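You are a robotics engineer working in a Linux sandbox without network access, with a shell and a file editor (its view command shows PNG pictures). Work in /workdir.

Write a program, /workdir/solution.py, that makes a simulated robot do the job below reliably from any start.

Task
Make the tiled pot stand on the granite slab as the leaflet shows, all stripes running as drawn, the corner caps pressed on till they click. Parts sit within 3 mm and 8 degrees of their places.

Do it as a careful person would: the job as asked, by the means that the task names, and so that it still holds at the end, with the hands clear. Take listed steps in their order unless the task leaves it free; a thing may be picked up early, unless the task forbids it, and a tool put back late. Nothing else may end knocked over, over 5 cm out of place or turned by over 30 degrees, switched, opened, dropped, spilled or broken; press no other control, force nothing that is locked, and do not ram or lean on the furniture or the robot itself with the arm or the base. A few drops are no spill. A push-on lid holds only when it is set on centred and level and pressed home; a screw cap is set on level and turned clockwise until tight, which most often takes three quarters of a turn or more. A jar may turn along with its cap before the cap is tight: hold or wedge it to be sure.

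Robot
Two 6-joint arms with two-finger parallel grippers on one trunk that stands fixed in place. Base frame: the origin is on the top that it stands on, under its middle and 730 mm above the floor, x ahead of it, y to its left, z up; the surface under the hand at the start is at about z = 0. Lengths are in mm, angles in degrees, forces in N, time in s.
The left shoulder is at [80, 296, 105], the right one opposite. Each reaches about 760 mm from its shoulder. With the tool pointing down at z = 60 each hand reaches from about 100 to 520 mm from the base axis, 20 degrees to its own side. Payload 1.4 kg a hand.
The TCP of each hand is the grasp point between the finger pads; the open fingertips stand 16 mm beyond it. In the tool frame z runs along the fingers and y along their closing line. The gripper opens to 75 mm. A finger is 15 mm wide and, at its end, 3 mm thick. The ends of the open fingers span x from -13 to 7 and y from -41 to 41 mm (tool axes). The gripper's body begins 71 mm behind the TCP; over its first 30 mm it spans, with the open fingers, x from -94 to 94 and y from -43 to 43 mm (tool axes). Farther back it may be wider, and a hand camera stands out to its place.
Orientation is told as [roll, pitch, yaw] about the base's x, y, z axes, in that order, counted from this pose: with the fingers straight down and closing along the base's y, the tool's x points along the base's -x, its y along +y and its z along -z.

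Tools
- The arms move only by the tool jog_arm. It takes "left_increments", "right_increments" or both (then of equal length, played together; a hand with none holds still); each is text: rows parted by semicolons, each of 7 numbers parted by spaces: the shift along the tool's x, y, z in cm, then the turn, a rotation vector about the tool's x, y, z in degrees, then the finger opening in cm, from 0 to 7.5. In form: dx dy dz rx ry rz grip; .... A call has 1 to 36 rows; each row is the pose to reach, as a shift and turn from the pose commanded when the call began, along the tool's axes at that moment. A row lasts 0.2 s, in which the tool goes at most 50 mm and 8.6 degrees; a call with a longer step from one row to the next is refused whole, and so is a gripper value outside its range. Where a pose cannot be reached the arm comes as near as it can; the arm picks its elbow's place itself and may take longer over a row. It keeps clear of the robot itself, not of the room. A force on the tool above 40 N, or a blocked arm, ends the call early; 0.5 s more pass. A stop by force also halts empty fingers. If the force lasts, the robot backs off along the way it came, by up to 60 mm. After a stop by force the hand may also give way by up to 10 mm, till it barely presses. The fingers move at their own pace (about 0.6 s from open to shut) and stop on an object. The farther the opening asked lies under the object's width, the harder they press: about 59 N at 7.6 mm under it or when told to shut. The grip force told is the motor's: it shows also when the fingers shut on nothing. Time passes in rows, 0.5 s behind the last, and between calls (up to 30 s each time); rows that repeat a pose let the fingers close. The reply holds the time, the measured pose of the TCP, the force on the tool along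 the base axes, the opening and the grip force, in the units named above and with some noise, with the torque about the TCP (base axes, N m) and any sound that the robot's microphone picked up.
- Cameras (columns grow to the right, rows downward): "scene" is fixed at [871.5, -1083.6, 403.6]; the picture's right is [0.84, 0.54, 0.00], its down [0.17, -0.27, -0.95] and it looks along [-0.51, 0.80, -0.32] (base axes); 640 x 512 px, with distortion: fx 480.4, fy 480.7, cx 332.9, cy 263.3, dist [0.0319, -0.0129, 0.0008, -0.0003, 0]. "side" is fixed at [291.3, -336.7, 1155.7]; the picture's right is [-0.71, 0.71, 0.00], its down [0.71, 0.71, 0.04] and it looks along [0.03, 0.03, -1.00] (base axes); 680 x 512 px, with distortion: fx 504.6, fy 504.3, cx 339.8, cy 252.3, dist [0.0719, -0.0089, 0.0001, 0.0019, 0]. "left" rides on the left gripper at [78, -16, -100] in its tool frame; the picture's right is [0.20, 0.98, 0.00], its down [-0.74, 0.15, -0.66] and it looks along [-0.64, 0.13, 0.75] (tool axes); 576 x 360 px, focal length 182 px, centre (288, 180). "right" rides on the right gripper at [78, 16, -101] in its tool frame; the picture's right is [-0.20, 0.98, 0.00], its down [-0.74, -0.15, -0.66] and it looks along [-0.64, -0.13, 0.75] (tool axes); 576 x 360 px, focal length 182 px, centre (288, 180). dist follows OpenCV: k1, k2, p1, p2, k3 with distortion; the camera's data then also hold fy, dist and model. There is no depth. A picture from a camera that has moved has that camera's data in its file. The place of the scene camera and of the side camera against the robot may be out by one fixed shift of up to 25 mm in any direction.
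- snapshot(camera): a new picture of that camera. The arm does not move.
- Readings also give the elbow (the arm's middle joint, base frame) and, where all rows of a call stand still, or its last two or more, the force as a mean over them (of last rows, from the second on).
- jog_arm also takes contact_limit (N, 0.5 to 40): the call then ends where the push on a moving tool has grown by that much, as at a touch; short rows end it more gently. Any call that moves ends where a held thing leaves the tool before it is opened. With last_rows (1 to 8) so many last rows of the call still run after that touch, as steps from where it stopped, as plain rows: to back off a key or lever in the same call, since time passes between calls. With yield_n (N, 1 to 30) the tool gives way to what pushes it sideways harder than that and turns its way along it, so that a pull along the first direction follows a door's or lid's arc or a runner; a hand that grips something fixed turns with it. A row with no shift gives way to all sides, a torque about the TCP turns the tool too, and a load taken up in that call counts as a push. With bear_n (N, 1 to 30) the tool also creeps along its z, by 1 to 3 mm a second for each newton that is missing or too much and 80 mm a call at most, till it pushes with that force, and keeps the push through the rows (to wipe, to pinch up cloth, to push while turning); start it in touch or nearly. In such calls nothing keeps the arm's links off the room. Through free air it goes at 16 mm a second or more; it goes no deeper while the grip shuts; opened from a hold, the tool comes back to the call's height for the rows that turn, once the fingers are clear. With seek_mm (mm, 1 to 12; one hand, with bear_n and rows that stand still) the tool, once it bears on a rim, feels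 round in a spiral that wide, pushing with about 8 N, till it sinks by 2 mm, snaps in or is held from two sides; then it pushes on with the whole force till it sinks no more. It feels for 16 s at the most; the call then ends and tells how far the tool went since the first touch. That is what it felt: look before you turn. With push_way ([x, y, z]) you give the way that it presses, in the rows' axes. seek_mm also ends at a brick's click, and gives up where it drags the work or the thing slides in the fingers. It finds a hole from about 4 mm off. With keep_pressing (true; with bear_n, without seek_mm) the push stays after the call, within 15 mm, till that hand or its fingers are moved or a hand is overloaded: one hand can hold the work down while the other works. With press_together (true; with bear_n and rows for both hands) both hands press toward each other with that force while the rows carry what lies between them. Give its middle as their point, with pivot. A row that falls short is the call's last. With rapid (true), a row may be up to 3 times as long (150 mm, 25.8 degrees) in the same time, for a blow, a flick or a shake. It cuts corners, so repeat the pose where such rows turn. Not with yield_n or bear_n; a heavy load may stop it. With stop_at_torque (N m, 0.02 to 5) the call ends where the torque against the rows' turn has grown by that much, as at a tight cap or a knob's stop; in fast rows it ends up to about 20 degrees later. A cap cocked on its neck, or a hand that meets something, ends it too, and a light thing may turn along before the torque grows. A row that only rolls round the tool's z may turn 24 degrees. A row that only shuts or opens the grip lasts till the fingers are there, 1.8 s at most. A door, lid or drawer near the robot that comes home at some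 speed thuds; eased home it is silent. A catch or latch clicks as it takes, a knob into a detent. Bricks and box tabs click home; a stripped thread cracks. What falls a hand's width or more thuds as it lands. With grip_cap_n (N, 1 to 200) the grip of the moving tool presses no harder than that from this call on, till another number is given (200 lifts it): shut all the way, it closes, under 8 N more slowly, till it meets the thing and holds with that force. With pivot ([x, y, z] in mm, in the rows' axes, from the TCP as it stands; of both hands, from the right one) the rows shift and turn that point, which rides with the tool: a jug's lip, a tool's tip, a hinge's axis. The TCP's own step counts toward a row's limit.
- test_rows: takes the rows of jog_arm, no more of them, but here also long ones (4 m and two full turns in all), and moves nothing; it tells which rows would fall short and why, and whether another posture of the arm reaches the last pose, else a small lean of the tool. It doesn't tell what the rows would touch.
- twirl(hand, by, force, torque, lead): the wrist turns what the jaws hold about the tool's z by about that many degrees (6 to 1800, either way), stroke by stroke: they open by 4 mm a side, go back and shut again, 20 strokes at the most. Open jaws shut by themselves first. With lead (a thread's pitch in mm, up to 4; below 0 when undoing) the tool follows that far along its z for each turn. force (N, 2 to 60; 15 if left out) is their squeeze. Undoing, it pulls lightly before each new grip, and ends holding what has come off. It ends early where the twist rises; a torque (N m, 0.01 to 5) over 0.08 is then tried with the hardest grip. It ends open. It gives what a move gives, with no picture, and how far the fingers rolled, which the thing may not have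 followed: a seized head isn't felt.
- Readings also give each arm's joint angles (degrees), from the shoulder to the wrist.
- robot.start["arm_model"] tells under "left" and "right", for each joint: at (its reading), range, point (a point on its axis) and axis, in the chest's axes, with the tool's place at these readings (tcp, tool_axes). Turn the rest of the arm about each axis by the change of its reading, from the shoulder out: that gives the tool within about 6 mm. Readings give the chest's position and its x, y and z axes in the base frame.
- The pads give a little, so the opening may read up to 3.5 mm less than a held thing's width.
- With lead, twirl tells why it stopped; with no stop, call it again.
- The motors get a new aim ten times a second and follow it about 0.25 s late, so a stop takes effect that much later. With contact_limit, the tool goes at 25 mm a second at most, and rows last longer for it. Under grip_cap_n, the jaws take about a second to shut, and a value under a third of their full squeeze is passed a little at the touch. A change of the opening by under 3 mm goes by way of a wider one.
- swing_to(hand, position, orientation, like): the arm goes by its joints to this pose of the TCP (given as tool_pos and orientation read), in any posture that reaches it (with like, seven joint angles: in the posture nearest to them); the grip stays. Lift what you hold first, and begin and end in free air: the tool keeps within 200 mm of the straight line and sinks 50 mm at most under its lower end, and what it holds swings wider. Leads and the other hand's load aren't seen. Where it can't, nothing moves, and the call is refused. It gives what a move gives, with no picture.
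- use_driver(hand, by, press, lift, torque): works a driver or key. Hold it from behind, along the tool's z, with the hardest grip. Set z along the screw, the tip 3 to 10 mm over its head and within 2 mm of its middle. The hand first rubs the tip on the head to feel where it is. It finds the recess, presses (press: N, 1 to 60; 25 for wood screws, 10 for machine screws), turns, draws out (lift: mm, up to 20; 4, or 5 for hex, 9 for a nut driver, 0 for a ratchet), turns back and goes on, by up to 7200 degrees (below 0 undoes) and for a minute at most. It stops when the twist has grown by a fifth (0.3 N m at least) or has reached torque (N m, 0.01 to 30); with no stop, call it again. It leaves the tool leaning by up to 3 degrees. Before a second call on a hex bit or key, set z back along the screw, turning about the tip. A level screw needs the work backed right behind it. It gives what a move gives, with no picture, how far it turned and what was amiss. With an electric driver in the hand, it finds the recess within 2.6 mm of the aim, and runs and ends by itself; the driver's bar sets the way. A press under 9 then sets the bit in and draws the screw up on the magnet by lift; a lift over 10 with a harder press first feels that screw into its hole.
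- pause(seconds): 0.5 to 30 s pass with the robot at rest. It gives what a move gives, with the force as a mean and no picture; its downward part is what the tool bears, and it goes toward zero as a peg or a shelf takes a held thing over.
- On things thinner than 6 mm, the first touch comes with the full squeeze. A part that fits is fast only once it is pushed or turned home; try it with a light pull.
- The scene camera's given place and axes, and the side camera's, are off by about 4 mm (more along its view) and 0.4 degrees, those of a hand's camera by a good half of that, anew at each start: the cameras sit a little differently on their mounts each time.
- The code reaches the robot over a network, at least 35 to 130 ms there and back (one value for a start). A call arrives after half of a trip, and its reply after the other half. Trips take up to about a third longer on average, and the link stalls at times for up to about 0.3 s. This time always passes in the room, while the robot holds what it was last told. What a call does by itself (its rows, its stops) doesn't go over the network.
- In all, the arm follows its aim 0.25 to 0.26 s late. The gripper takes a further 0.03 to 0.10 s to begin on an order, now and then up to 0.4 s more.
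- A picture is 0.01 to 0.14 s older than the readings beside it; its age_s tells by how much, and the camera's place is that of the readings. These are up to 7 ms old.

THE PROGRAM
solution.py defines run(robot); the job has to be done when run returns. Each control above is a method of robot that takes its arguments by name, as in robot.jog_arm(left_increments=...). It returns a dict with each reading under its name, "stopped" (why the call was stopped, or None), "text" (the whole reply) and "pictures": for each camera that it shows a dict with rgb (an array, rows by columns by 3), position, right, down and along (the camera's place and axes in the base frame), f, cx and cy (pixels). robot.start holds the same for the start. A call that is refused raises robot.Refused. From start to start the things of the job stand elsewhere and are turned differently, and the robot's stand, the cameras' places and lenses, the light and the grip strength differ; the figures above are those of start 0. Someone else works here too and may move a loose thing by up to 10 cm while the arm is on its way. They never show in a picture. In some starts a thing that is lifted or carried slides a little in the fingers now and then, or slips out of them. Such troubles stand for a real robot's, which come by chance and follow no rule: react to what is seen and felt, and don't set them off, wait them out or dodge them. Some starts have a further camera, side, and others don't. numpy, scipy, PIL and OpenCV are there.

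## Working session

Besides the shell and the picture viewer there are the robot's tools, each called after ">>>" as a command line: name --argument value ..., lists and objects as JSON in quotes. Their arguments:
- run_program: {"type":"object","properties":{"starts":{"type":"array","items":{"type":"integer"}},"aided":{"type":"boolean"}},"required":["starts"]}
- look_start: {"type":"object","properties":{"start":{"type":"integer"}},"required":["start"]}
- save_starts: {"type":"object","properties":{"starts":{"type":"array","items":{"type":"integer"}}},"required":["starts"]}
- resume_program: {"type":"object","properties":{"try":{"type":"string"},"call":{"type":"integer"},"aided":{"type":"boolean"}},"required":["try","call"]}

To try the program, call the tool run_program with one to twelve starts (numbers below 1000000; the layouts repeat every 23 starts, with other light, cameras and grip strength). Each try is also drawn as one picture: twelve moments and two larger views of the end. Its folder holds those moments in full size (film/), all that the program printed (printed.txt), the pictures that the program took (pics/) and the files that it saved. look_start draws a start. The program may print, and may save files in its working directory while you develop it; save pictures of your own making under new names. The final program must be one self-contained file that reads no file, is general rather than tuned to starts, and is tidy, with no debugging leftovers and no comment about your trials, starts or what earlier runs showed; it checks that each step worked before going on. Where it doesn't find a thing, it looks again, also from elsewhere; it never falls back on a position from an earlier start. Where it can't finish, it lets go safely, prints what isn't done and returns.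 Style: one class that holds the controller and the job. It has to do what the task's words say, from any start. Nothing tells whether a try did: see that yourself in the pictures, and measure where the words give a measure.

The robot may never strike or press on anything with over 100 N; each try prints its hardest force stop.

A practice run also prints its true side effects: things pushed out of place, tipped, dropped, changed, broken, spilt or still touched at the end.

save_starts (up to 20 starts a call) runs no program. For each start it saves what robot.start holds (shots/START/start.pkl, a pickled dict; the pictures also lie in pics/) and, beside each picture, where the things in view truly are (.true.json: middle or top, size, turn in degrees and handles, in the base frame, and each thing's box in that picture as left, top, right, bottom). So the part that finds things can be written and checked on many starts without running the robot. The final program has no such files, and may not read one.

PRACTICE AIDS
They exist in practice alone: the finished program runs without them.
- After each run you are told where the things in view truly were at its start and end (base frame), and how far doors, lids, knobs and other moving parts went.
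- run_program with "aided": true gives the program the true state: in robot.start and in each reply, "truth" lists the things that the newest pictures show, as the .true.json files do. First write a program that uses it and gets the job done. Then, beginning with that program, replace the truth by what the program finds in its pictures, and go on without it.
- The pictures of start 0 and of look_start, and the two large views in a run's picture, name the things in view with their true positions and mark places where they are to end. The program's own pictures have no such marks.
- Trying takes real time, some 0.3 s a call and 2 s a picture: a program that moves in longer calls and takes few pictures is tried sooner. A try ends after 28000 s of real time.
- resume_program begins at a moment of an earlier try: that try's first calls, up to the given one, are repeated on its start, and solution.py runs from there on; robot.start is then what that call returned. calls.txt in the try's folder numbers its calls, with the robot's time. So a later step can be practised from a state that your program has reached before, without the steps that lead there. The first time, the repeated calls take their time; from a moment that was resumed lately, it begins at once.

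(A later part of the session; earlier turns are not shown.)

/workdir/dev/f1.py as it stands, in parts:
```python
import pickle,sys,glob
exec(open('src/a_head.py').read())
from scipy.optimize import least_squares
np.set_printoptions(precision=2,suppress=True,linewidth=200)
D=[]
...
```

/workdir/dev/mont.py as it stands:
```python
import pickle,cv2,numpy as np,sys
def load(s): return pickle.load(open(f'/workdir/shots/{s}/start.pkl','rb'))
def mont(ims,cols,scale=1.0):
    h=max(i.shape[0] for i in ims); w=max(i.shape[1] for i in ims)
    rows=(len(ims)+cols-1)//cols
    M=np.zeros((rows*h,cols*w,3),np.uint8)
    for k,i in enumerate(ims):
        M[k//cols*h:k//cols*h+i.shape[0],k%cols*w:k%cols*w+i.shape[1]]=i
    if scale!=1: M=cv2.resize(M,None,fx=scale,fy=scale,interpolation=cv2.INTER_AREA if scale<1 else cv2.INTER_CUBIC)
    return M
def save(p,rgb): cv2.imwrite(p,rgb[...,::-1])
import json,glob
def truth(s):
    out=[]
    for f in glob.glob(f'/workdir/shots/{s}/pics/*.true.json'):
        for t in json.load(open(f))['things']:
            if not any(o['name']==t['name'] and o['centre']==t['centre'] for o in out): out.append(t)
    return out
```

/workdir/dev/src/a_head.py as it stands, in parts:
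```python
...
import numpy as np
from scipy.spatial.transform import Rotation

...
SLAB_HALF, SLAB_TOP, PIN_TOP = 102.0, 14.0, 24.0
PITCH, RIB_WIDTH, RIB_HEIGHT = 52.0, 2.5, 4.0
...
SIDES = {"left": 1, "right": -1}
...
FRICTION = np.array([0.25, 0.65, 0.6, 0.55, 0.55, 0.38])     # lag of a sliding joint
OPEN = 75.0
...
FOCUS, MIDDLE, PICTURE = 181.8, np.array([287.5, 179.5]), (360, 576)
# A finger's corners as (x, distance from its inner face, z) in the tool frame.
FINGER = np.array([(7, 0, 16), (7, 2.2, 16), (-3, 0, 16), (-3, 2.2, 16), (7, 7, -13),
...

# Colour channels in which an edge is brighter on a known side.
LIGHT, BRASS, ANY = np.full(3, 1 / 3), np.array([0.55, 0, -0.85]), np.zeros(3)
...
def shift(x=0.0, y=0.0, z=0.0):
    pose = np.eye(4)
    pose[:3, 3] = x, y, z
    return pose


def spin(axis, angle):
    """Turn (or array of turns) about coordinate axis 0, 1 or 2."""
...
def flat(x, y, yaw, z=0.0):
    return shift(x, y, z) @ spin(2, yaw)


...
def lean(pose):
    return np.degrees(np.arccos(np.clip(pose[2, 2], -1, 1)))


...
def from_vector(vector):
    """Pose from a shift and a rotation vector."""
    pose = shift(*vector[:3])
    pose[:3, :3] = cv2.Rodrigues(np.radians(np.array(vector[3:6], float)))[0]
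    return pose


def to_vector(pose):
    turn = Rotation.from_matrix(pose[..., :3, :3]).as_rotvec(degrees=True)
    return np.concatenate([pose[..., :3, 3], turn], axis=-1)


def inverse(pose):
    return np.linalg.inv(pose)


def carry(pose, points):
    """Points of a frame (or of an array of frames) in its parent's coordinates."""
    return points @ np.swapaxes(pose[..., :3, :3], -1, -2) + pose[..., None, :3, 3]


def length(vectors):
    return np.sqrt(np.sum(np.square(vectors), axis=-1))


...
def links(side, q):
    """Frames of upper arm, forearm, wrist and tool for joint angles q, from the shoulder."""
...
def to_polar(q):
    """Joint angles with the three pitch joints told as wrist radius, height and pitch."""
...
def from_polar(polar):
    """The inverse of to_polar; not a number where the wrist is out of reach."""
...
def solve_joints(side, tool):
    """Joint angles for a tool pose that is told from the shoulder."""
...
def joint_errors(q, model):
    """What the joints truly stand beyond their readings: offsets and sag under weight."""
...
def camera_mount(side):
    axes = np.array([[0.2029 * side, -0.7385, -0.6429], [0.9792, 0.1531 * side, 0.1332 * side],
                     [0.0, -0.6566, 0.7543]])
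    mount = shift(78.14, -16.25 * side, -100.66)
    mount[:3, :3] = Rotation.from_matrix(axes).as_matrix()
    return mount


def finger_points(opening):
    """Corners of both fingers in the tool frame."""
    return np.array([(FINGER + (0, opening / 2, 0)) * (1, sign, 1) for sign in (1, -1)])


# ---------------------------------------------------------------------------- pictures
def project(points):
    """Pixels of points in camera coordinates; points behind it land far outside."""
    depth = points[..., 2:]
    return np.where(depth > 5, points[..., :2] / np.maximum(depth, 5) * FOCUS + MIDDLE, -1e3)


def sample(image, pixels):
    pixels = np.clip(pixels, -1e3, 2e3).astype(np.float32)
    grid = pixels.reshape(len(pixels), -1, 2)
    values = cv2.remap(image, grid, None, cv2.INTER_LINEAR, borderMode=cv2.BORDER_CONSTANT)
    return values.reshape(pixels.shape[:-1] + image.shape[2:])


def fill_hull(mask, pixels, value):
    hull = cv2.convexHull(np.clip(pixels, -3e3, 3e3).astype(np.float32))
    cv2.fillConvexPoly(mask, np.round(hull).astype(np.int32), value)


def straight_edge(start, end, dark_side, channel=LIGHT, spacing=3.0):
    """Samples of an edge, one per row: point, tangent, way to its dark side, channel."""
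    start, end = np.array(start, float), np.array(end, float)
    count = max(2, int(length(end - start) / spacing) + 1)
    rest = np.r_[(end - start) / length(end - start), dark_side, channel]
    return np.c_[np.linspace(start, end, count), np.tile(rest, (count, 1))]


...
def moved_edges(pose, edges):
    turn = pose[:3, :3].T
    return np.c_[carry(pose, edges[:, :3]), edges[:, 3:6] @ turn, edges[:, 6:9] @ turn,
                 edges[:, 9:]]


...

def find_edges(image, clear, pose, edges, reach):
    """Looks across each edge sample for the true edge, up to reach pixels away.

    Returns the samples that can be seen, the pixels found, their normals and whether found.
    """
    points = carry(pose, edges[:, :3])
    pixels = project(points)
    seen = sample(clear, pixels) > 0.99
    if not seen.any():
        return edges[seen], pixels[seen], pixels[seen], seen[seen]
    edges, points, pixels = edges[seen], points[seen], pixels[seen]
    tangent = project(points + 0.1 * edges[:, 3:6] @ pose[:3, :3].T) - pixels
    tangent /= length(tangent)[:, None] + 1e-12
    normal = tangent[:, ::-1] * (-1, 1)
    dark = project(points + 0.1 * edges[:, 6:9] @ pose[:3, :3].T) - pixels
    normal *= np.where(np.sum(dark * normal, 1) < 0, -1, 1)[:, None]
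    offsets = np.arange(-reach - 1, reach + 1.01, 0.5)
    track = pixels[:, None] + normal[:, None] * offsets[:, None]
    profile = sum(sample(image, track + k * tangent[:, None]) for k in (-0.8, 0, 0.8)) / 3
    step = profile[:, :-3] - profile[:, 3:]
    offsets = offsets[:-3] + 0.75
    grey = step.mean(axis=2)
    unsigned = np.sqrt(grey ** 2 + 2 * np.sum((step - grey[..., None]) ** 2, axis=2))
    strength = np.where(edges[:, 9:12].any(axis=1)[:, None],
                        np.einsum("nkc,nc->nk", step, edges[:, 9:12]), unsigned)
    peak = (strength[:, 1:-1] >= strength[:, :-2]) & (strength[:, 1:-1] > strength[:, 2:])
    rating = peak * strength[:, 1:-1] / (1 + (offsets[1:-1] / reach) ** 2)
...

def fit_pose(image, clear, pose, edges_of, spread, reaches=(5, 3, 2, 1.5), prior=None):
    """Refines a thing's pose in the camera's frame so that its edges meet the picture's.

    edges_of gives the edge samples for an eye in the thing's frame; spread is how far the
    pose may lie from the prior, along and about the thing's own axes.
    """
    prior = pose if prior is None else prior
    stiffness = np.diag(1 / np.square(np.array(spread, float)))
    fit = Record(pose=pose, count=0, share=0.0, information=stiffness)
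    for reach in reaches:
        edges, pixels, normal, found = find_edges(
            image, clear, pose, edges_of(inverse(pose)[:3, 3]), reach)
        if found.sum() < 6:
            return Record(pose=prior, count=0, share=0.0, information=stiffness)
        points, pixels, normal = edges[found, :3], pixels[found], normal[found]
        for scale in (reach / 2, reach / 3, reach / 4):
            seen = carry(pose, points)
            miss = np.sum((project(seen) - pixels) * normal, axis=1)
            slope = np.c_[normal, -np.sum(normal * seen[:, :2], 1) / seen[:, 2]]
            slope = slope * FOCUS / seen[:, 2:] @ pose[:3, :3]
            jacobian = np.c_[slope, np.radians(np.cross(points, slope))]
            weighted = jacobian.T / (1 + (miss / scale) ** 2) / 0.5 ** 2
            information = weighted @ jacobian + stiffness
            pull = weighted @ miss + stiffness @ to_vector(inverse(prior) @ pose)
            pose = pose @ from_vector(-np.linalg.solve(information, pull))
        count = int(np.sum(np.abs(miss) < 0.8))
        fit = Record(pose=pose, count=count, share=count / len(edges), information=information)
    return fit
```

```bash
cd /workdir/dev && python3 - <<'E'
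s=open('src/a_head.py').read()
old=s[s.index("# A finger's corners as"):s.index("# Colour channels in which")]
new='''# A finger's sections from tip to root as (z, x of its back, x of its front, thickness).
FINGER = ((16, -5.2, 7, 2.8), (-11, -26, 7, 7.7), (-45, -48, 7, 22), (-64, -62, 11, 24))
# Balls (x, y, z, radius) that cover upper arm, forearm, wrist and gripper in their frames.
BALLS = tuple(np.array(balls, float) for balls in (
    [(0, 0, z, 48) for z in (0, 66, 132, 198, 264)],
    [(-30, 0, 25, 45)] + [(-60, 0, z, 40) for z in (65, 110, 155, 200)],
    [(0, 0, 0, 44), (0, 0, 74, 42)],
    [(-44, 0, -125, 38), (35, 0, -118, 22), (80, 0, -106, 24)]
    + [(x, y, -84, 26) for x in (-12, -70) for y in (-34, 0, 34)]))
MAST_RADIUS, FOOT_RADIUS, WALL_GAP = 50.0, 52.0, 140.0

'''
s=s.replace(old,new)
old=s[s.index("def finger_points"):s.index("# ---------------------------------------------------------------------------- pictures")]
new='''def shoulder(side):
    return shift(60, 300 * side, 105)


def reached(arm, q):
    """Where the links of an arm truly are when its joints read q."""
    return [arm.base @ frame for frame in links(arm.side, q + joint_errors(q, arm.model))]


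def tool_pose(arm, q):
    return reached(arm, q)[3]


def joints_for(arm, pose):
    """The readings at which the tool truly has this pose."""
    true = solve_joints(arm.side, inverse(arm.base) @ pose)
    return true - joint_errors(true - joint_errors(true, arm.model), arm.model)


def finger_corners(opening):
    """Corners in the tool frame, by finger, section and corner."""
    return np.array([[[(x, sign * (opening / 2 + y), z) for x in (back, front) for y in (0, thick)]
                      for z, back, front, thick in FINGER] for sign in (1, -1)])


def arm_balls(arm, q):
    """Centres and radii of the balls that cover an arm but for its fingers."""
    balls = [part.copy() for part in BALLS]
    balls[3][1:3, 1] = -arm.side * np.array([8, 16])
    centres = [carry(frame, part[:, :3]) for frame, part in zip(reached(arm, q), balls)]
    return np.concatenate(centres, axis=-2), np.concatenate(balls)[:, 3]


def paced(side, path, step, turn):
    """Picks rows from a dense joint path so that the tool starts and stops softly."""
    tools = links(side, path)[3]
    moves = to_vector(inverse(tools[:-1]) @ tools[1:])
    effort = np.maximum(length(moves[:, :3]) / step, length(moves[:, 3:]) / turn) + 1e-9
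    effort = np.r_[0, np.cumsum(effort)]
    speed = np.ones(int(effort[-1] + 3))
    speed[[1, -2]], speed[[0, -1]] = 0.7, 0.3
    marks = np.cumsum(speed) / speed.sum() * effort[-1]
    return np.stack([np.interp(marks, effort, joint) for joint in path.T], axis=1)


def between(corners, count=16):
    """A dense path of straight legs through the given corners."""
    legs = [np.linspace(a, b, count, endpoint=False) for a, b in zip(corners, corners[1:])]
    return np.concatenate(legs + [[corners[-1]]])


'''
s=s.replace(old,new)
s=s.replace('''def fit_pose(image, clear, pose, edges_of, spread, reaches=(5, 3, 2, 1.5), prior=None):
    """Refines a thing's pose in the camera's frame so that its edges meet the picture's.

    edges_of gives the edge samples for an eye in the thing's frame; spread is how far the
    pose may lie from the prior, along and about the thing's own axes.
    """''','''def fit_pose(view, pose, samples, spread, reaches=(5, 3, 2, 1.5), prior=None):
    """Refines a thing's pose in the camera's frame so that its edges meet the picture's.

    spread is how far the pose may lie from the prior, along and about the thing's own axes.
    """''')
s=s.replace('''        edges, pixels, normal, found = find_edges(
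            image, clear, pose, edges_of(inverse(pose)[:3, 3]), reach)
''','''        edges, pixels, normal, found = find_edges(view, pose, samples, reach)
''')
s=s.replace('def find_edges(image, clear, pose, edges, reach):','def find_edges(view, pose, edges, reach):')
s=s.replace('seen = sample(clear, pixels) > 0.99','seen = sample(view.clear, pixels) > 0.99')
s=s.replace('profile = sum(sample(image, track + k * tangent[:, None]) for k in (-0.8, 0, 0.8)) / 3','profile = sum(sample(view.image, track + k * tangent[:, None]) for k in (-0.8, 0, 0.8)) / 3')
s=s.replace('from scipy.spatial.transform','from scipy.optimize import least_squares\nfrom scipy.spatial.transform')
open('src/a_head.py','w').write(s)
E
cat > h_blind.py <<'E'
E
rm h_blind.py
cat > src/b_vision.py <<'E'


def hand_mask(mount, opening):
    """1 where the camera sees past its own gripper."""
    mask = np.zeros(PICTURE, np.float32)
    mask[3:-3, 3:-3] = 1
    fingers = project(carry(inverse(mount), finger_corners(opening)))
    for finger in fingers:
        for section in range(len(FINGER) - 1):
            fill_hull(mask, finger[section:section + 2].reshape(-1, 2), 0)
    body = [(x, y, z) for x in (-92, 12) for y in (-60, 60) for z in (-62, -100)]
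    fill_hull(mask, project(carry(inverse(mount), np.array(body, float))), 0)
    return cv2.erode(mask, np.ones((5, 5), np.uint8))


def finger_edges(opening):
    """The fingers' outline as their own camera sees it, in the tool frame."""
    edges = []
    for sign, finger in zip((1, -1), finger_corners(opening)):
        for start, end, dark in ((finger[0, 3], finger[1, 3], (0, -sign, 0)),
                                 (finger[1, 3], finger[2, 3], (0, -sign, 0)),
                                 (finger[0, 2], finger[0, 3], (0, 0, -1)),
                                 (finger[0, 2], finger[0, 0], (0, sign, 0)),
                                 (finger[0, 0], finger[1, 0], (0, sign, 0))):
            trim = 0.2 * (end - start)
            edges.append(straight_edge(start + trim, end - trim, dark, spacing=2))
    return np.vstack(edges)


def quarters(eye):
    """The four quarter turns, each with the eye as it is seen from the turned frame."""
    return [(turn, turn[:3, :3].T @ eye) for turn in spin(2, np.arange(4) * 90.0)]


def slab_edges(eye, ribs=True):
    """The slab's rim and the sides of its ribs as they show to an eye in its frame."""
    edges = []
    for turn, (_, ahead, _) in quarters(eye):
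        lines = [straight_edge((-94, SLAB_HALF, z), (94, SLAB_HALF, z), (0, 1, 0), channel, 5)
                 for z, channel in ([(SLAB_TOP, ANY), (0, ANY)] if ahead > SLAB_HALF
                                    else [(SLAB_TOP, LIGHT)])]
        for rib, cell in itertools.product((-1.5, -0.5, 0.5, 1.5), (-1, 0, 1)) if ribs else ():
            y = rib * PITCH + RIB_WIDTH / 2
            z = SLAB_TOP + (ahead < y) * RIB_HEIGHT
            lines.append(straight_edge((cell * PITCH - 18, y, z), (cell * PITCH + 18, y, z),
                                       (0, -1, 0), LIGHT, 6))
        edges.append(moved_edges(turn, np.vstack(lines)))
    return np.vstack(edges)


def top_view(view, height, scale, span):
    """The picture laid out on a level plane round the camera.

    Returns the image, where it is valid, and the plane's point at its first pixel.
    """
    corner = view.camera[:2, 3] - span
    steps = np.arange(0, 2 * span, scale)
    x, y = np.meshgrid(corner[0] + steps, corner[1] + steps)
    pixels = project(carry(inverse(view.camera), np.stack([x, y, 0 * x + height], axis=-1)))
    return sample(view.image, pixels), sample(view.clear, pixels) > 0.99, corner


def best_matches(image, patterns, floor, spacing, most):
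    """Peaks of the correlation with any of the patterns, as (score, column, row, pattern)."""
    size = len(patterns[0])
    scores = np.array([cv2.matchTemplate(image, one, cv2.TM_CCOEFF_NORMED) for one in patterns])
    score = scores.max(axis=0)
    peaks = (score >= cv2.dilate(score, np.ones((spacing, spacing), np.uint8))) & (score > floor)
    found = [(score[row, column], column + size / 2 - 0.5, row + size / 2 - 0.5,
              scores[:, row, column].argmax()) for row, column in zip(*np.nonzero(peaks))]
    return sorted(found, reverse=True)[:most]


def turned_grid(half, scale, yaw):
    """x and y, in a turned frame, of the pixels of a square pattern."""
    steps = np.arange(-half, half + 0.01, scale, dtype=np.float32)
    x, y = np.meshgrid(steps, steps)
    cosine, sine = np.float32(np.cos(np.radians(yaw))), np.float32(np.sin(np.radians(yaw)))
    return x * cosine + y * sine, y * cosine - x * sine


def find_bare_slab(view):
    """The bare slab's pose in the camera's frame, from a rough place of the camera."""
    scale, yaws = 5.0, np.arange(0, 90, 7.5)
    top, valid, corner = top_view(view, SLAB_TOP, scale, 620)
    grey = top.mean(axis=2)
    grey[~valid] = np.median(grey[valid])
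    patterns = [np.float32(np.abs(turned_grid(150, scale, yaw)).max(axis=0) < SLAB_HALF)
                for yaw in yaws]
    fits = []
    for _, column, row, index in best_matches(grey, patterns, 0.45, 15, 3):
        place = flat(*(corner + scale * np.array([column, row])), yaws[index])
        guess = inverse(view.camera) @ place
        eye, spread = inverse(guess)[:3, 3], (30, 30, 25, 4, 4, 10)
        rim = fit_pose(view, guess, slab_edges(eye, ribs=False), spread, (14, 10, 6, 4))
        fits += [fit_pose(view, start, slab_edges(eye), spread, (8, 6, 4, 3, 2, 1.5), guess)
                 for start in (guess, rim.pose)]
    fits = [fit for fit in fits if fit.count > 130 and fit.share > 0.6
            and lean(view.camera @ fit.pose) < 10]
    return max(fits, key=lambda fit: fit.count, default=None)
E
cat > src/d_motion.py <<'E'


# ---------------------------------------------------------------------------- the job
class PotStandBuilder:
    """Sees through the hand cameras, steers both arms by their joints and does the job."""

    def __init__(self, robot):
        self.robot = robot
        self.arms = [Record(name=name, side=side, model=np.zeros(12), base=shoulder(side),
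                            mount=camera_mount(side), lag=FRICTION.copy(), grip=OPEN, held=None)
                     for name, side in SIDES.items()]
        self.read(robot.start)
        for arm in self.arms:
            arm.command = arm.q.copy()
        self.slab = self.leaflet = None
        self.parts = []

    # ------------------------------------------------------------------------ moving
    def other(self, arm):
        return self.arms[arm is self.arms[0]]

    def read(self, reply):
        for arm in self.arms:
            tool = shift(*reply[arm.name + "_tool_pos"])
            tool[:3, :3] = Rotation.from_euler(
                "xyz", reply[arm.name + "_orientation"], degrees=True).as_matrix()
            arm.q = solve_joints(arm.side, inverse(shoulder(arm.side)) @ tool @ spin(1, 180))
            arm.opening = reply[arm.name + "_gripper_width"]
            arm.force = np.array(reply[arm.name + "_ft_force"])
        return reply

    def swing(self, arm, q):
        """Commands an absolute posture, so that the command is known exactly afterwards."""
        tool = shoulder(arm.side) @ links(arm.side, q)[3] @ spin(1, 180)
        turn = Rotation.from_matrix(tool[:3, :3]).as_euler("xyz", degrees=True)
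        try:
            reply = self.read(self.robot.swing_to(
                hand=arm.name, position=tool[:3, 3].tolist(), orientation=turn.tolist()))
        except self.robot.Refused:
            arm.command = arm.q.copy()
        else:
            arm.command = arm.q.copy() if reply["stopped"] else q.copy()

    def play(self, arm, postures, **options):
        """Commands one posture a row; returns the last reply, which tells of any stop."""
        for first in range(0, len(postures), 36):
            batch = postures[first:first + 36]
            steps = to_vector(inverse(links(arm.side, arm.command)[3]) @ links(arm.side, batch)[3])
            rows = np.c_[steps[:, :3] / 10, steps[:, 3:], np.full(len(steps), arm.grip / 10)]
            text = ";".join(" ".join(f"{value:.4f}" for value in row) for row in rows)
            reply = self.read(self.robot.jog_arm(**{arm.name + "_increments": text}, **options))
            arm.command = arm.q.copy() if reply["stopped"] else batch[-1].copy()
            if reply["stopped"]:
                debug("stopped", arm.name, reply["stopped"])  #dbg
                break
        return reply
E
cat > build.sh <<'E'
#!/bin/bash
# build.sh [final] [extra dev file]
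cd /workdir/dev
if [ "$1" = final ]; then cat src/*.py | grep -v '#dbg' > ../solution.py
else (cat src/*.py; echo; cat harness.py; [ -n "$1" ] && cat "$1") > ../solution.py; fi
python3 -m py_compile ../solution.py && wc -l ../solution.py
E
chmod +x build.sh
cat > harness.py <<'E'

# ======================= dev harness
import pickle as _pk, time as _time, traceback as _tb, os as _os
np.set_printoptions(precision=2, suppress=True, linewidth=200)
_DBG = Record(n=0, file=None, log=[], clock=0)
def debug(*a):
    line = f"[{_DBG.n}] " + " ".join(f"{x:.2f}" if isinstance(x, float) else str(x) for x in a)
    if _DBG.file: _DBG.file.write(line + "\n"); _DBG.file.flush()
    else: print(line)
class Logged:
    def __init__(s, robot):
        s.r = robot; s.Refused = robot.Refused; s.start = robot.start; s.f = open('log.pk', 'wb')
        _DBG.file = open('debug.txt', 'w'); s.put('start', {}, robot.start)
    def put(s, n, k, r):
        if isinstance(r, dict):
            r = dict(r); r['pictures'] = {c: {a: (cv2.imencode('.png', b)[1] if a == 'rgb' else b) for a, b in p.items()} for c, p in r.get('pictures', {}).items()}
        _pk.dump((n, k, r), s.f); s.f.flush()
    def __getattr__(s, n):
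        def f(**k):
            _DBG.n += 1
            try: r = getattr(s.r, n)(**k)
            except s.Refused as e:
                s.put(n, k, str(e)); debug('refused', n, str(e)[:200]); raise
            s.put(n, k, r); return r
        return f
def keep(job, name):
    if _DBG.file: _pk.dump({k: v for k, v in job.__dict__.items() if k != 'robot'}, open(f'state_{name}.pk', 'wb'))
def main(job): job.work()
def run(robot):
    job = PotStandBuilder(Logged(robot)); t = _time.process_time()
    try: main(job)
    except Exception: print(_tb.format_exc()[-700:]); debug(_tb.format_exc())
    keep(job, 'end'); debug('cpu', _time.process_time() - t)
E
cat > x_blind.py <<'E'
def main(job):
    for arm in job.arms:
        fold = np.array([arm.q[0], -10, 105, 85, 90, arm.q[5]])
        for q in [fold] + [np.r_[35, fold[1:5], r] for r in (-105, -35, 35, 105)]:
            path = from_polar(between(to_polar(np.array([arm.command, q]))))
            job.play(arm, paced(arm.side, path, 40, 7.5))
            job.robot.snapshot(camera=arm.name)
            debug(arm.name, arm.q - q)
    job.robot.snapshot(camera='side');job.robot.snapshot(camera='scene')
E
./build.sh x_blind.py
```

```text
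568 ../solution.py
```

>>> run_program --starts '[0,1,3,12,15,19]'

```text
start 0: the program ran to its end; ended at 33 s after 22 calls; force stops 0; side effects: none; picture: runs/006_start0/film.png
truly, at the start (base frame, mm): granite slab middle [354.0, -350.0, 12.0], turned -101.0 degrees; brown centre tile middle [222.0, -155.0, 6.0], turned 66.0 degrees; grey striped tile middle [328.0, 144.0, 6.0], turned -51.0 degrees; grey striped tile middle [168.0, -54.0, 6.0], turned 28.0 degrees; grey striped tile middle [53.0, -115.0, 6.0], turned -52.0 degrees; grey striped tile middle [128.0, -209.0, 6.0], turned -47.0 degrees; cream striped tile middle [410.0, -74.0, 6.0], turned -94.0 degrees; cream striped tile middle [225.0, 132.0, 6.0], turned 179.0 degrees; cream striped tile middle [349.0, 23.0, 6.0], turned 69.0 degrees; cream striped tile middle [247.0, -13.0, 6.0], turned -60.0 degrees; walnut edge strip middle [583.0, -421.0, 6.0], turned 21.0 degrees; walnut edge strip middle [588.0, -256.0, 6.0], turned -107.0 degrees; walnut edge strip middle [464.0, -598.0, 6.0], turned 145.0 degrees; walnut edge strip middle [781.0, -356.0, 6.0], turned -84.0 degrees; brass corner cap middle [573.0, -140.0, 6.0], turned -124.0 degrees; brass corner cap middle [473.0, -176.0, 6.0], turned -168.0 degrees
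truly, at the end (base frame, mm): granite slab middle [354.0, -350.0, 12.0], turned -101.0 degrees; brown centre tile middle [222.0, -155.0, 6.0], turned 66.0 degrees; grey striped tile middle [328.0, 144.0, 6.0], turned -51.0 degrees; grey striped tile middle [168.0, -54.0, 6.0], turned 28.0 degrees; grey striped tile middle [53.0, -115.0, 6.0], turned -52.0 degrees; grey striped tile middle [128.0, -209.0, 6.0], turned -47.0 degrees; cream striped tile middle [410.0, -74.0, 6.0], turned -94.0 degrees; cream striped tile middle [225.0, 132.0, 6.0], turned 179.0 degrees; cream striped tile middle [349.0, 23.0, 6.0], turned 69.0 degrees; cream striped tile middle [247.0, -13.0, 6.0], turned -60.0 degrees; walnut edge strip middle [583.0, -421.0, 6.0], turned 21.0 degrees; walnut edge strip middle [588.0, -256.0, 6.0], turned -107.0 degrees; walnut edge strip middle [464.0, -598.0, 6.0], turned 145.0 degrees; walnut edge strip middle [781.0, -356.0, 6.0], turned -84.0 degrees; brass corner cap middle [573.0, -140.0, 6.0], turned -124.0 degrees; brass corner cap middle [473.0, -176.0, 6.0], turned -168.0 degrees

start 1: the program ran to its end; ended at 33 s after 22 calls; force stops 0; side effects: none; picture: runs/006_start1/film.png
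truly, at the start (base frame, mm): granite slab middle [418.0, 169.0, 12.0], turned -136.0 degrees; brown centre tile middle [378.0, 534.0, 6.0], turned -33.0 degrees; grey striped tile middle [273.0, 285.0, 6.0], turned 146.0 degrees; grey striped tile middle [629.0, 156.0, 6.0], turned -107.0 degrees; grey striped tile middle [419.0, 441.0, 6.0], turned -151.0 degrees; grey striped tile middle [577.0, 220.0, 6.0], turned -50.0 degrees; cream striped tile middle [616.0, 400.0, 6.0], turned 22.0 degrees; cream striped tile middle [517.0, 299.0, 6.0], turned -124.0 degrees; cream striped tile middle [714.0, 190.0, 6.0], turned -140.0 degrees; cream striped tile middle [682.0, 465.0, 6.0], turned -150.0 degrees; walnut edge strip middle [263.0, 29.0, 6.0], turned -40.0 degrees; walnut edge strip middle [344.0, -99.0, 6.0], turned -158.0 degrees; walnut edge strip middle [206.0, -37.0, 6.0], turned 172.0 degrees; walnut edge strip middle [124.0, -151.0, 6.0], turned -39.0 degrees; brass corner cap middle [325.0, 350.0, 6.0], turned 171.0 degrees; brass corner cap middle [252.0, 117.0, 6.0], turned 73.0 degrees
truly, at the end (base frame, mm): granite slab middle [418.0, 169.0, 12.0], turned -136.0 degrees; brown centre tile middle [378.0, 534.0, 6.0], turned -33.0 degrees; grey striped tile middle [273.0, 285.0, 6.0], turned 146.0 degrees; grey striped tile middle [629.0, 156.0, 6.0], turned -107.0 degrees; grey striped tile middle [419.0, 441.0, 6.0], turned -151.0 degrees; grey striped tile middle [577.0, 220.0, 6.0], turned -50.0 degrees; cream striped tile middle [616.0, 400.0, 6.0], turned 22.0 degrees; cream striped tile middle [517.0, 299.0, 6.0], turned -124.0 degrees; cream striped tile middle [714.0, 190.0, 6.0], turned -140.0 degrees; cream striped tile middle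 [682.0, 465.0, 6.0], turned -150.0 degrees; walnut edge strip middle [263.0, 29.0, 6.0], turned -40.0 degrees; walnut edge strip middle [344.0, -99.0, 6.0], turned -158.0 degrees; walnut edge strip middle [206.0, -37.0, 6.0], turned 172.0 degrees; walnut edge strip middle [124.0, -151.0, 6.0], turned -39.0 degrees; brass corner cap middle [325.0, 350.0, 6.0], turned 171.0 degrees; brass corner cap middle [252.0, 117.0, 6.0], turned 73.0 degrees

start 3: the program ran to its end; ended at 32 s after 22 calls; force stops 0; side effects: none; picture: runs/006_start3/film.png
truly, at the start (base frame, mm): granite slab middle [465.0, -181.0, 12.0], turned -132.0 degrees; brown centre tile middle [379.0, 165.0, 6.0], turned 15.0 degrees; grey striped tile middle [274.0, 58.0, 6.0], turned 35.0 degrees; grey striped tile middle [269.0, -72.0, 6.0], turned 37.0 degrees; grey striped tile middle [157.0, -12.0, 6.0], turned 25.0 degrees; grey striped tile middle [298.0, 268.0, 6.0], turned -23.0 degrees; cream striped tile middle [355.0, -46.0, 6.0], turned -87.0 degrees; cream striped tile middle [185.0, 249.0, 6.0], turned 39.0 degrees; cream striped tile middle [119.0, -194.0, 6.0], turned 68.0 degrees; cream striped tile middle [300.0, -249.0, 6.0], turned -118.0 degrees; walnut edge strip middle [408.0, -394.0, 6.0], turned -73.0 degrees; walnut edge strip middle [542.0, -327.0, 6.0], turned 33.0 degrees; walnut edge strip middle [640.0, -324.0, 6.0], turned 41.0 degrees; walnut edge strip middle [700.0, -357.0, 6.0], turned -153.0 degrees; brass corner cap middle [551.0, -409.0, 6.0], turned 22.0 degrees; brass corner cap middle [741.0, -416.0, 6.0], turned -165.0 degrees
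truly, at the end (base frame, mm): granite slab middle [465.0, -181.0, 12.0], turned -132.0 degrees; brown centre tile middle [379.0, 165.0, 6.0], turned 15.0 degrees; grey striped tile middle [274.0, 58.0, 6.0], turned 35.0 degrees; grey striped tile middle [269.0, -72.0, 6.0], turned 37.0 degrees; grey striped tile middle [157.0, -12.0, 6.0], turned 25.0 degrees; grey striped tile middle [298.0, 268.0, 6.0], turned -23.0 degrees; cream striped tile middle [355.0, -46.0, 6.0], turned -87.0 degrees; cream striped tile middle [185.0, 249.0, 6.0], turned 39.0 degrees; cream striped tile middle [119.0, -194.0, 6.0], turned 68.0 degrees; cream striped tile middle [300.0, -249.0, 6.0], turned -118.0 degrees; walnut edge strip middle [408.0, -394.0, 6.0], turned -73.0 degrees; walnut edge strip middle [542.0, -327.0, 6.0], turned 33.0 degrees; walnut edge strip middle [640.0, -324.0, 6.0], turned 41.0 degrees; walnut edge strip middle [700.0, -357.0, 6.0], turned -153.0 degrees; brass corner cap middle [551.0, -409.0, 6.0], turned 22.0 degrees; brass corner cap middle [741.0, -416.0, 6.0], turned -165.0 degrees

start 12: the program ran to its end; ended at 33 s after 22 calls; force stops 0; side effects: none; picture: runs/006_start12/film.png
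truly, at the start (base frame, mm): granite slab middle [333.0, 122.0, 12.0], turned -88.0 degrees; brown centre tile middle [475.0, 317.0, 6.0], turned -31.0 degrees; grey striped tile middle [235.0, 360.0, 6.0], turned -80.0 degrees; grey striped tile middle [440.0, 407.0, 6.0], turned 175.0 degrees; grey striped tile middle [404.0, 509.0, 6.0], turned -142.0 degrees; grey striped tile middle [325.0, 590.0, 6.0], turned -22.0 degrees; cream striped tile middle [145.0, 389.0, 6.0], turned 52.0 degrees; cream striped tile middle [118.0, 165.0, 6.0], turned -119.0 degrees; cream striped tile middle [234.0, 471.0, 6.0], turned 177.0 degrees; cream striped tile middle [500.0, 579.0, 6.0], turned 112.0 degrees; walnut edge strip middle [298.0, -58.0, 6.0], turned -16.0 degrees; walnut edge strip middle [491.0, -6.0, 6.0], turned -85.0 degrees; walnut edge strip middle [365.0, -117.0, 6.0], turned 1.0 degrees; walnut edge strip middle [427.0, -254.0, 6.0], turned 135.0 degrees; brass corner cap middle [243.0, -179.0, 6.0], turned -109.0 degrees; brass corner cap middle [473.0, 118.0, 6.0], turned 124.0 degrees
truly, at the end (base frame, mm): granite slab middle [333.0, 122.0, 12.0], turned -88.0 degrees; brown centre tile middle [475.0, 317.0, 6.0], turned -31.0 degrees; grey striped tile middle [235.0, 360.0, 6.0], turned -80.0 degrees; grey striped tile middle [440.0, 407.0, 6.0], turned 175.0 degrees; grey striped tile middle [404.0, 509.0, 6.0], turned -142.0 degrees; grey striped tile middle [325.0, 590.0, 6.0], turned -22.0 degrees; cream striped tile middle [145.0, 389.0, 6.0], turned 52.0 degrees; cream striped tile middle [118.0, 165.0, 6.0], turned -119.0 degrees; cream striped tile middle [234.0, 471.0, 6.0], turned 177.0 degrees; cream striped tile middle [500.0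, 579.0, 6.0], turned 112.0 degrees; walnut edge strip middle [298.0, -58.0, 6.0], turned -16.0 degrees; walnut edge strip middle [491.0, -6.0, 6.0], turned -85.0 degrees; walnut edge strip middle [365.0, -117.0, 6.0], turned 1.0 degrees; walnut edge strip middle [427.0, -254.0, 6.0], turned 135.0 degrees; brass corner cap middle [243.0, -179.0, 6.0], turned -109.0 degrees; brass corner cap middle [473.0, 118.0, 6.0], turned 124.0 degrees

start 15: the program ran to its end; ended at 33 s after 22 calls; force stops 0; side effects: none; picture: runs/006_start15/film.png
truly, at the start (base frame, mm): granite slab middle [343.0, -11.0, 12.0], turned 177.0 degrees; brown centre tile middle [157.0, 52.0, 6.0], turned -102.0 degrees; grey striped tile middle [294.0, 186.0, 6.0], turned 23.0 degrees; grey striped tile middle [324.0, 435.0, 6.0], turned -88.0 degrees; grey striped tile middle [505.0, 326.0, 6.0], turned 16.0 degrees; grey striped tile middle [158.0, 425.0, 6.0], turned -34.0 degrees; cream striped tile middle [285.0, 263.0, 6.0], turned 165.0 degrees; cream striped tile middle [27.0, 121.0, 6.0], turned 144.0 degrees; cream striped tile middle [418.0, 201.0, 6.0], turned 109.0 degrees; cream striped tile middle [176.0, 262.0, 6.0], turned 105.0 degrees; walnut edge strip middle [292.0, -144.0, 6.0], turned 2.0 degrees; walnut edge strip middle [369.0, -216.0, 6.0], turned 1.0 degrees; walnut edge strip middle [461.0, -335.0, 6.0], turned -175.0 degrees; walnut edge strip middle [225.0, -369.0, 6.0], turned 123.0 degrees; brass corner cap middle [145.0, -75.0, 6.0], turned -94.0 degrees; brass corner cap middle [178.0, -141.0, 6.0], turned 165.0 degrees
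truly, at the end (base frame, mm): granite slab middle [343.0, -11.0, 12.0], turned 177.0 degrees; brown centre tile middle [157.0, 52.0, 6.0], turned -102.0 degrees; grey striped tile middle [294.0, 186.0, 6.0], turned 23.0 degrees; grey striped tile middle [324.0, 435.0, 6.0], turned -88.0 degrees; grey striped tile middle [505.0, 326.0, 6.0], turned 16.0 degrees; grey striped tile middle [158.0, 425.0, 6.0], turned -34.0 degrees; cream striped tile middle [285.0, 263.0, 6.0], turned 165.0 degrees; cream striped tile middle [27.0, 121.0, 6.0], turned 144.0 degrees; cream striped tile middle [418.0, 201.0, 6.0], turned 109.0 degrees; cream striped tile middle [176.0, 262.0, 6.0], turned 105.0 degrees; walnut edge strip middle [292.0, -144.0, 6.0], turned 2.0 degrees; walnut edge strip middle [369.0, -216.0, 6.0], turned 1.0 degrees; walnut edge strip middle [461.0, -335.0, 6.0], turned -175.0 degrees; walnut edge strip middle [225.0, -369.0, 6.0], turned 123.0 degrees; brass corner cap middle [145.0, -75.0, 6.0], turned -94.0 degrees; brass corner cap middle [178.0, -141.0, 6.0], turned 165.0 degrees

start 19: the program ran to its end; ended at 32 s after 22 calls; force stops 0; side effects: none; picture: runs/006_start19/film.png
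truly, at the start (base frame, mm): granite slab middle [310.0, 205.0, 12.0], turned -102.0 degrees; brown centre tile middle [423.0, 393.0, 6.0], turned -165.0 degrees; grey striped tile middle [144.0, 386.0, 6.0], turned 169.0 degrees; grey striped tile middle [269.0, 711.0, 6.0], turned 161.0 degrees; grey striped tile middle [123.0, 557.0, 6.0], turned 152.0 degrees; grey striped tile middle [507.0, 642.0, 6.0], turned -72.0 degrees; cream striped tile middle [317.0, 535.0, 6.0], turned -123.0 degrees; cream striped tile middle [466.0, 474.0, 6.0], turned 144.0 degrees; cream striped tile middle [233.0, 461.0, 6.0], turned -12.0 degrees; cream striped tile middle [477.0, 313.0, 6.0], turned 80.0 degrees; walnut edge strip middle [114.0, 91.0, 6.0], turned 85.0 degrees; walnut edge strip middle [400.0, 54.0, 6.0], turned -2.0 degrees; walnut edge strip middle [314.0, -149.0, 6.0], turned -90.0 degrees; walnut edge strip middle [518.0, -84.0, 6.0], turned 7.0 degrees; brass corner cap middle [264.0, -79.0, 6.0], turned -88.0 degrees; brass corner cap middle [460.0, 231.0, 6.0], turned 104.0 degrees
truly, at the end (base frame, mm): granite slab middle [310.0, 205.0, 12.0], turned -102.0 degrees; brown centre tile middle [423.0, 393.0, 6.0], turned -165.0 degrees; grey striped tile middle [144.0, 386.0, 6.0], turned 169.0 degrees; grey striped tile middle [269.0, 711.0, 6.0], turned 161.0 degrees; grey striped tile middle [123.0, 557.0, 6.0], turned 152.0 degrees; grey striped tile middle [507.0, 642.0, 6.0], turned -72.0 degrees; cream striped tile middle [317.0, 535.0, 6.0], turned -123.0 degrees; cream striped tile middle [466.0, 474.0, 6.0], turned 144.0 degrees; cream striped tile middle [233.0, 461.0, 6.0], turned -12.0 degrees; cream striped tile middle [477.0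, 313.0, 6.0], turned 80.0 degrees; walnut edge strip middle [114.0, 91.0, 6.0], turned 85.0 degrees; walnut edge strip middle [400.0, 54.0, 6.0], turned -2.0 degrees; walnut edge strip middle [314.0, -149.0, 6.0], turned -90.0 degrees; walnut edge strip middle [518.0, -84.0, 6.0], turned 7.0 degrees; brass corner cap middle [264.0, -79.0, 6.0], turned -88.0 degrees; brass corner cap middle [460.0, 231.0, 6.0], turned 104.0 degrees
```

```bash
cd /workdir/dev && cat > off.py <<'E'
# offline helpers: from off import *
import glob,pickle,sys,os,time
exec(''.join(open(f).read() for f in sorted(glob.glob('/workdir/dev/src/*.py')))+open('/workdir/dev/harness.py').read())
from mont import mont,save,truth
def rundir(t): return sorted(glob.glob(f'/workdir/runs/{t}*'))[-1]
def readlog(d,decode=True):
    L=[];f=open(d+'/log.pk','rb')
    while True:
        try: n,k,r=pickle.load(f)
        except Exception: break
        if isinstance(r,dict) and decode:
            for p in r['pictures'].values(): p['rgb']=cv2.imdecode(p['rgb'],1)
        L.append((n,k,r))
    return L
class End(BaseException): pass
class Replay:
    class Refused(Exception): pass
    def __init__(s,d,until=10**9): s.L=readlog(d,False);s.start=s.L[0][2];s.i=0;s.until=until
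    def __getattr__(s,n):
        def f(**k):
            s.i+=1;_DBG.n=s.i
            if s.i>=len(s.L) or s.i>s.until: raise End
            m,kk,r=s.L[s.i]
            if m!=n: print('diverged',s.i,m,n);raise End
            if isinstance(r,str): raise s.Refused(r)
            r=dict(r);r['pictures']={c:dict(p,rgb=cv2.imdecode(p['rgb'],1)) for c,p in r['pictures'].items()}
            return r
        return f
def campose(p):
    T=shift(*p['position']);T[:3,:3]=Rotation.from_matrix(np.array([p['right'],p['down'],p['along']]).T).as_matrix();return T
def dots(im,px,c,s=1):
    for u in px.reshape(-1,2):
        x,y=np.round((u+.5)*s-.5).astype(int)
        if 0<=x<im.shape[1] and 0<=y<im.shape[0]: im[y,x]=c
def state(d,name='end'):
    j=PotStandBuilder.__new__(PotStandBuilder);j.__dict__.update(pickle.load(open(f'{d}/state_{name}.pk','rb')));return j
E
cat > t7.py <<'E'
from off import *
ims=[]
for s in (0,1,3,12,15,19):
    L=readlog(rundir(f'006_start{s}'));S=[t for t in truth(s) if 'slab' in t['name']][0];o=[]
    for n,k,r in L:
        if n=='snapshot' and k['camera'] in SIDES:
            side=SIDES[k['camera']];p=r['pictures'][k['camera']]
            v=Record(image=p['rgb'].astype(np.float32),camera=campose(p),clear=hand_mask(camera_mount(side),75))
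            t=time.time();f=find_bare_slab(v)
            o.append('-' if f is None else '%d/%.2f/%.0f'%(f.count,f.share,length((v.camera@f.pose)[:2,3]-S['centre'][:2])))
            if s==0:
                im=p['rgb'].copy();im[cv2.morphologyEx(v.clear,cv2.MORPH_GRADIENT,np.ones((2,2)))>0]=(255,0,0)
                if f: dots(im,project(carry(f.pose,slab_edges(inverse(f.pose)[:3,3])[:,:3])),(0,255,0))
                ims.append(im)
    print(s,*o,'%.2f'%(time.time()-t))
save('a.png',mont([ims[i] for i in (1,2,3,4,6,7)],2))
E
python3 t7.py; head -12 ../runs/006_start0/debug.txt
```

```text
0 - - - - - 441/1.00/7 - 361/0.99/10 323/0.97/12 253/0.87/15 0.38
1 456/1.00/129 - 457/1.00/104 407/0.93/106 458/1.00/104 - - - 355/0.94/110 - 0.17
3 - 544/0.98/9 - - - - - 378/1.00/6 385/1.00/7 434/1.00/5 0.30
12 417/0.97/12 448/0.94/10 404/0.85/12 411/1.00/12 282/0.61/33 - 282/0.99/16 - 506/0.99/8 - 0.17
15 248/0.60/18 - 334/0.95/20 401/0.99/15 - - - 461/0.97/6 - - 0.31
19 456/1.00/38 - 457/1.00/29 407/0.93/30 458/1.00/32 - - - 355/0.94/14 - 0.18
[2] left [-0.47  0.75 -0.32 -0.84 -0.53 -0.37]
[4] left [-0.57  0.01  0.11 -0.13 -0.32  0.13]
[6] left [-0.19  0.02  0.15 -0.14 -0.22 -0.49]
[8] left [ 0.03 -0.04  0.12 -0.11 -0.22 -0.36]
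[10] left [-0.15  0.03  0.06 -0.14 -0.19 -0.65]
[12] right [-0.03  0.83 -0.6  -0.43 -0.5   0.07]
[14] right [-0.05  0.39 -0.47 -0.18 -0.17  0.55]
[16] right [-0.16  0.3  -0.37 -0.03 -0.2  -0.46]
[18] right [-0.34  0.3  -0.33 -0.08 -0.17 -0.74]
[20] right [ 0.04  0.25 -0.16 -0.11 -0.1  -0.36]
[22] cpu 0.48
```

View /workdir/dev/a.png

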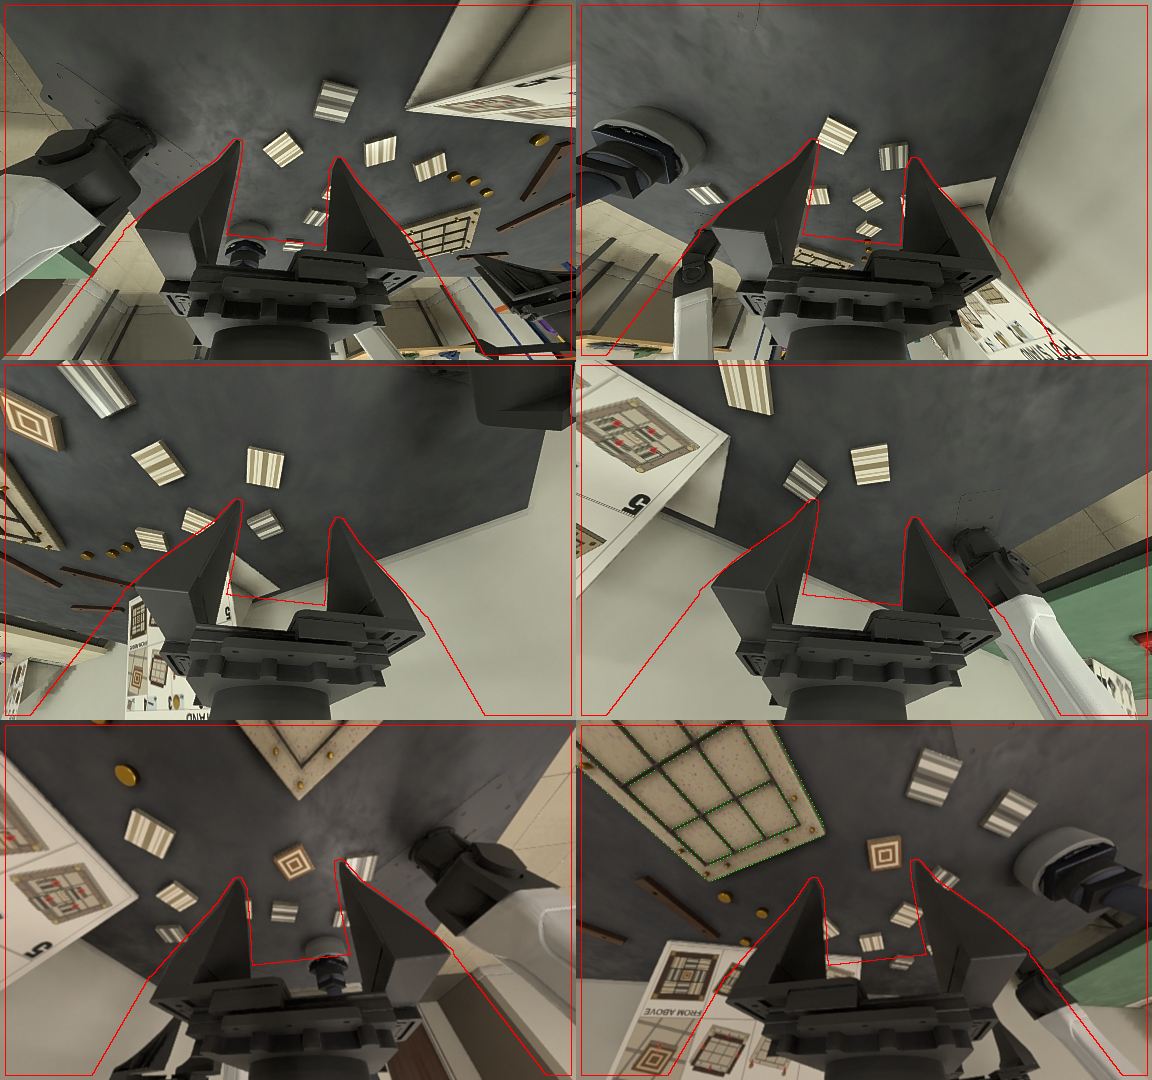

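```bash
cd /workdir/dev && sed -i "s|def rundir(t): return sorted(glob.glob(f'/workdir/runs/{t}\*'))\[-1\]|def rundir(t): return sorted(glob.glob(f'/workdir/runs/{t}') or glob.glob(f'/workdir/runs/*_start{t}'))[-1]|" off.py && cat > t8.py <<'E'
from off import *
from mont import load
F=set();M=[]
for s in range(40):
    st=load(s);j=PotStandBuilder(Record(start=st))
    for a in j.arms:
        p=st['pictures'][a.name];F.add((p['f'],p['cx'],p['cy'],p['rgb'].shape,tuple(sorted(p))))
        M.append(to_vector(inverse(tool_pose(a,a.q)@a.mount)@campose(p)))
print(F,np.mean(M[::2],0),np.mean(M[1::2],0),np.std(M,0))
D=pickle.load(open('cal.pkl','rb'))
for (s,name),v in D.items():
    side=SIDES[name];Q=np.array([solve_joints(side,inverse(shoulder(side))@d[1]@inverse(camera_mount(side))) for d in v]);T=np.array([d[2] for d in v])
    def res(x):
        a=Record(side=side,model=x[:12],base=shoulder(side)@from_vector(x[12:18]))
        return np.r_[(to_vector(inverse(T)@tool_pose(a,Q)@from_vector(x[18:24])@camera_mount(side))/[.6,.6,.6,.12,.12,.12]).ravel(),x/np.r_[[3]*6,[1.5]*6,[15]*3,[1]*3,[4]*3,[.4]*3]]
    r=least_squares(res,np.zeros(24),loss='soft_l1');print(s,name,len(Q),r.x,r.fun[:-24].reshape(-1,6).std(0))
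E
python3 t8.py
```

```text
{(181.8, 288.0, 180.0, (360, 576, 3), ('age_s', 'along', 'cx', 'cy', 'down', 'f', 'position', 'rgb', 'right'))} [-0.02 -0.01 -0.    0.    0.01  0.01] [-0.02  0.01  0.   -0.    0.01  0.  ] [0.52 0.42 0.35 0.06 0.07 0.05]
25 right 30 [-0.17 -0.49  0.85  3.21 -0.84  0.63  0.    0.25 -0.43  0.77 -0.33 -0.   14.15 -0.71 -4.86 -0.31 -0.2  -0.02  1.87  1.13 -3.12 -0.15  0.02  0.  ] [1.13 1.52 1.09 1.01 1.   1.13]
25 left 30 [-0.71 -0.13 -1.62  2.54 -3.08  0.8   0.    0.33  1.28  0.36 -0.42 -0.    9.6   4.8  -5.33  0.34 -0.5   0.08 -2.37  1.7   1.86 -0.17 -0.09 -0.03] [1.63 1.17 1.5  1.   1.47 1.05]
9 right 30 [-0.36 -0.22 -1.55  0.6  -2.05  0.96  0.    0.31  1.19  0.17 -0.53  0.    0.47 -4.39 -5.05 -0.17 -0.69 -0.04  1.28  3.75 -0.12  0.09  0.01 -0.  ] [1.11 1.21 1.12 0.87 1.43 1.17]
9 left 30 [-0.52 -0.02  0.31  0.22 -1.25  1.65 -0.    0.25  0.13  0.57 -0.48 -0.    0.71  2.05 -2.24  0.23 -0.64  0.06  1.31  1.13 -1.28 -0.1  -0.16 -0.03] [1.37 1.36 1.24 0.67 1.27 1.  ]
7 right 30 [ -0.63   0.16  -0.27  -3.2   -2.92  -0.35   0.     0.34   0.32   0.48  -0.36   0.   -12.95  -4.31  -0.69  -0.44  -0.84  -0.07  -1.17   2.57   3.77  -0.26  -0.1   -0.02] [0.98 1.26 1.21 1.33 0.94 1.56]
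7 left 28 [-0.42  0.32 -0.84  4.02 -0.21  0.17 -0.    0.3   1.04  0.27 -0.43  0.   14.35 -0.21 -5.82 -0.13 -1.14  0.05  3.66 -1.36  0.34 -0.14  0.11  0.01] [1.57 1.3  1.65 0.97 1.17 1.6 ]
```

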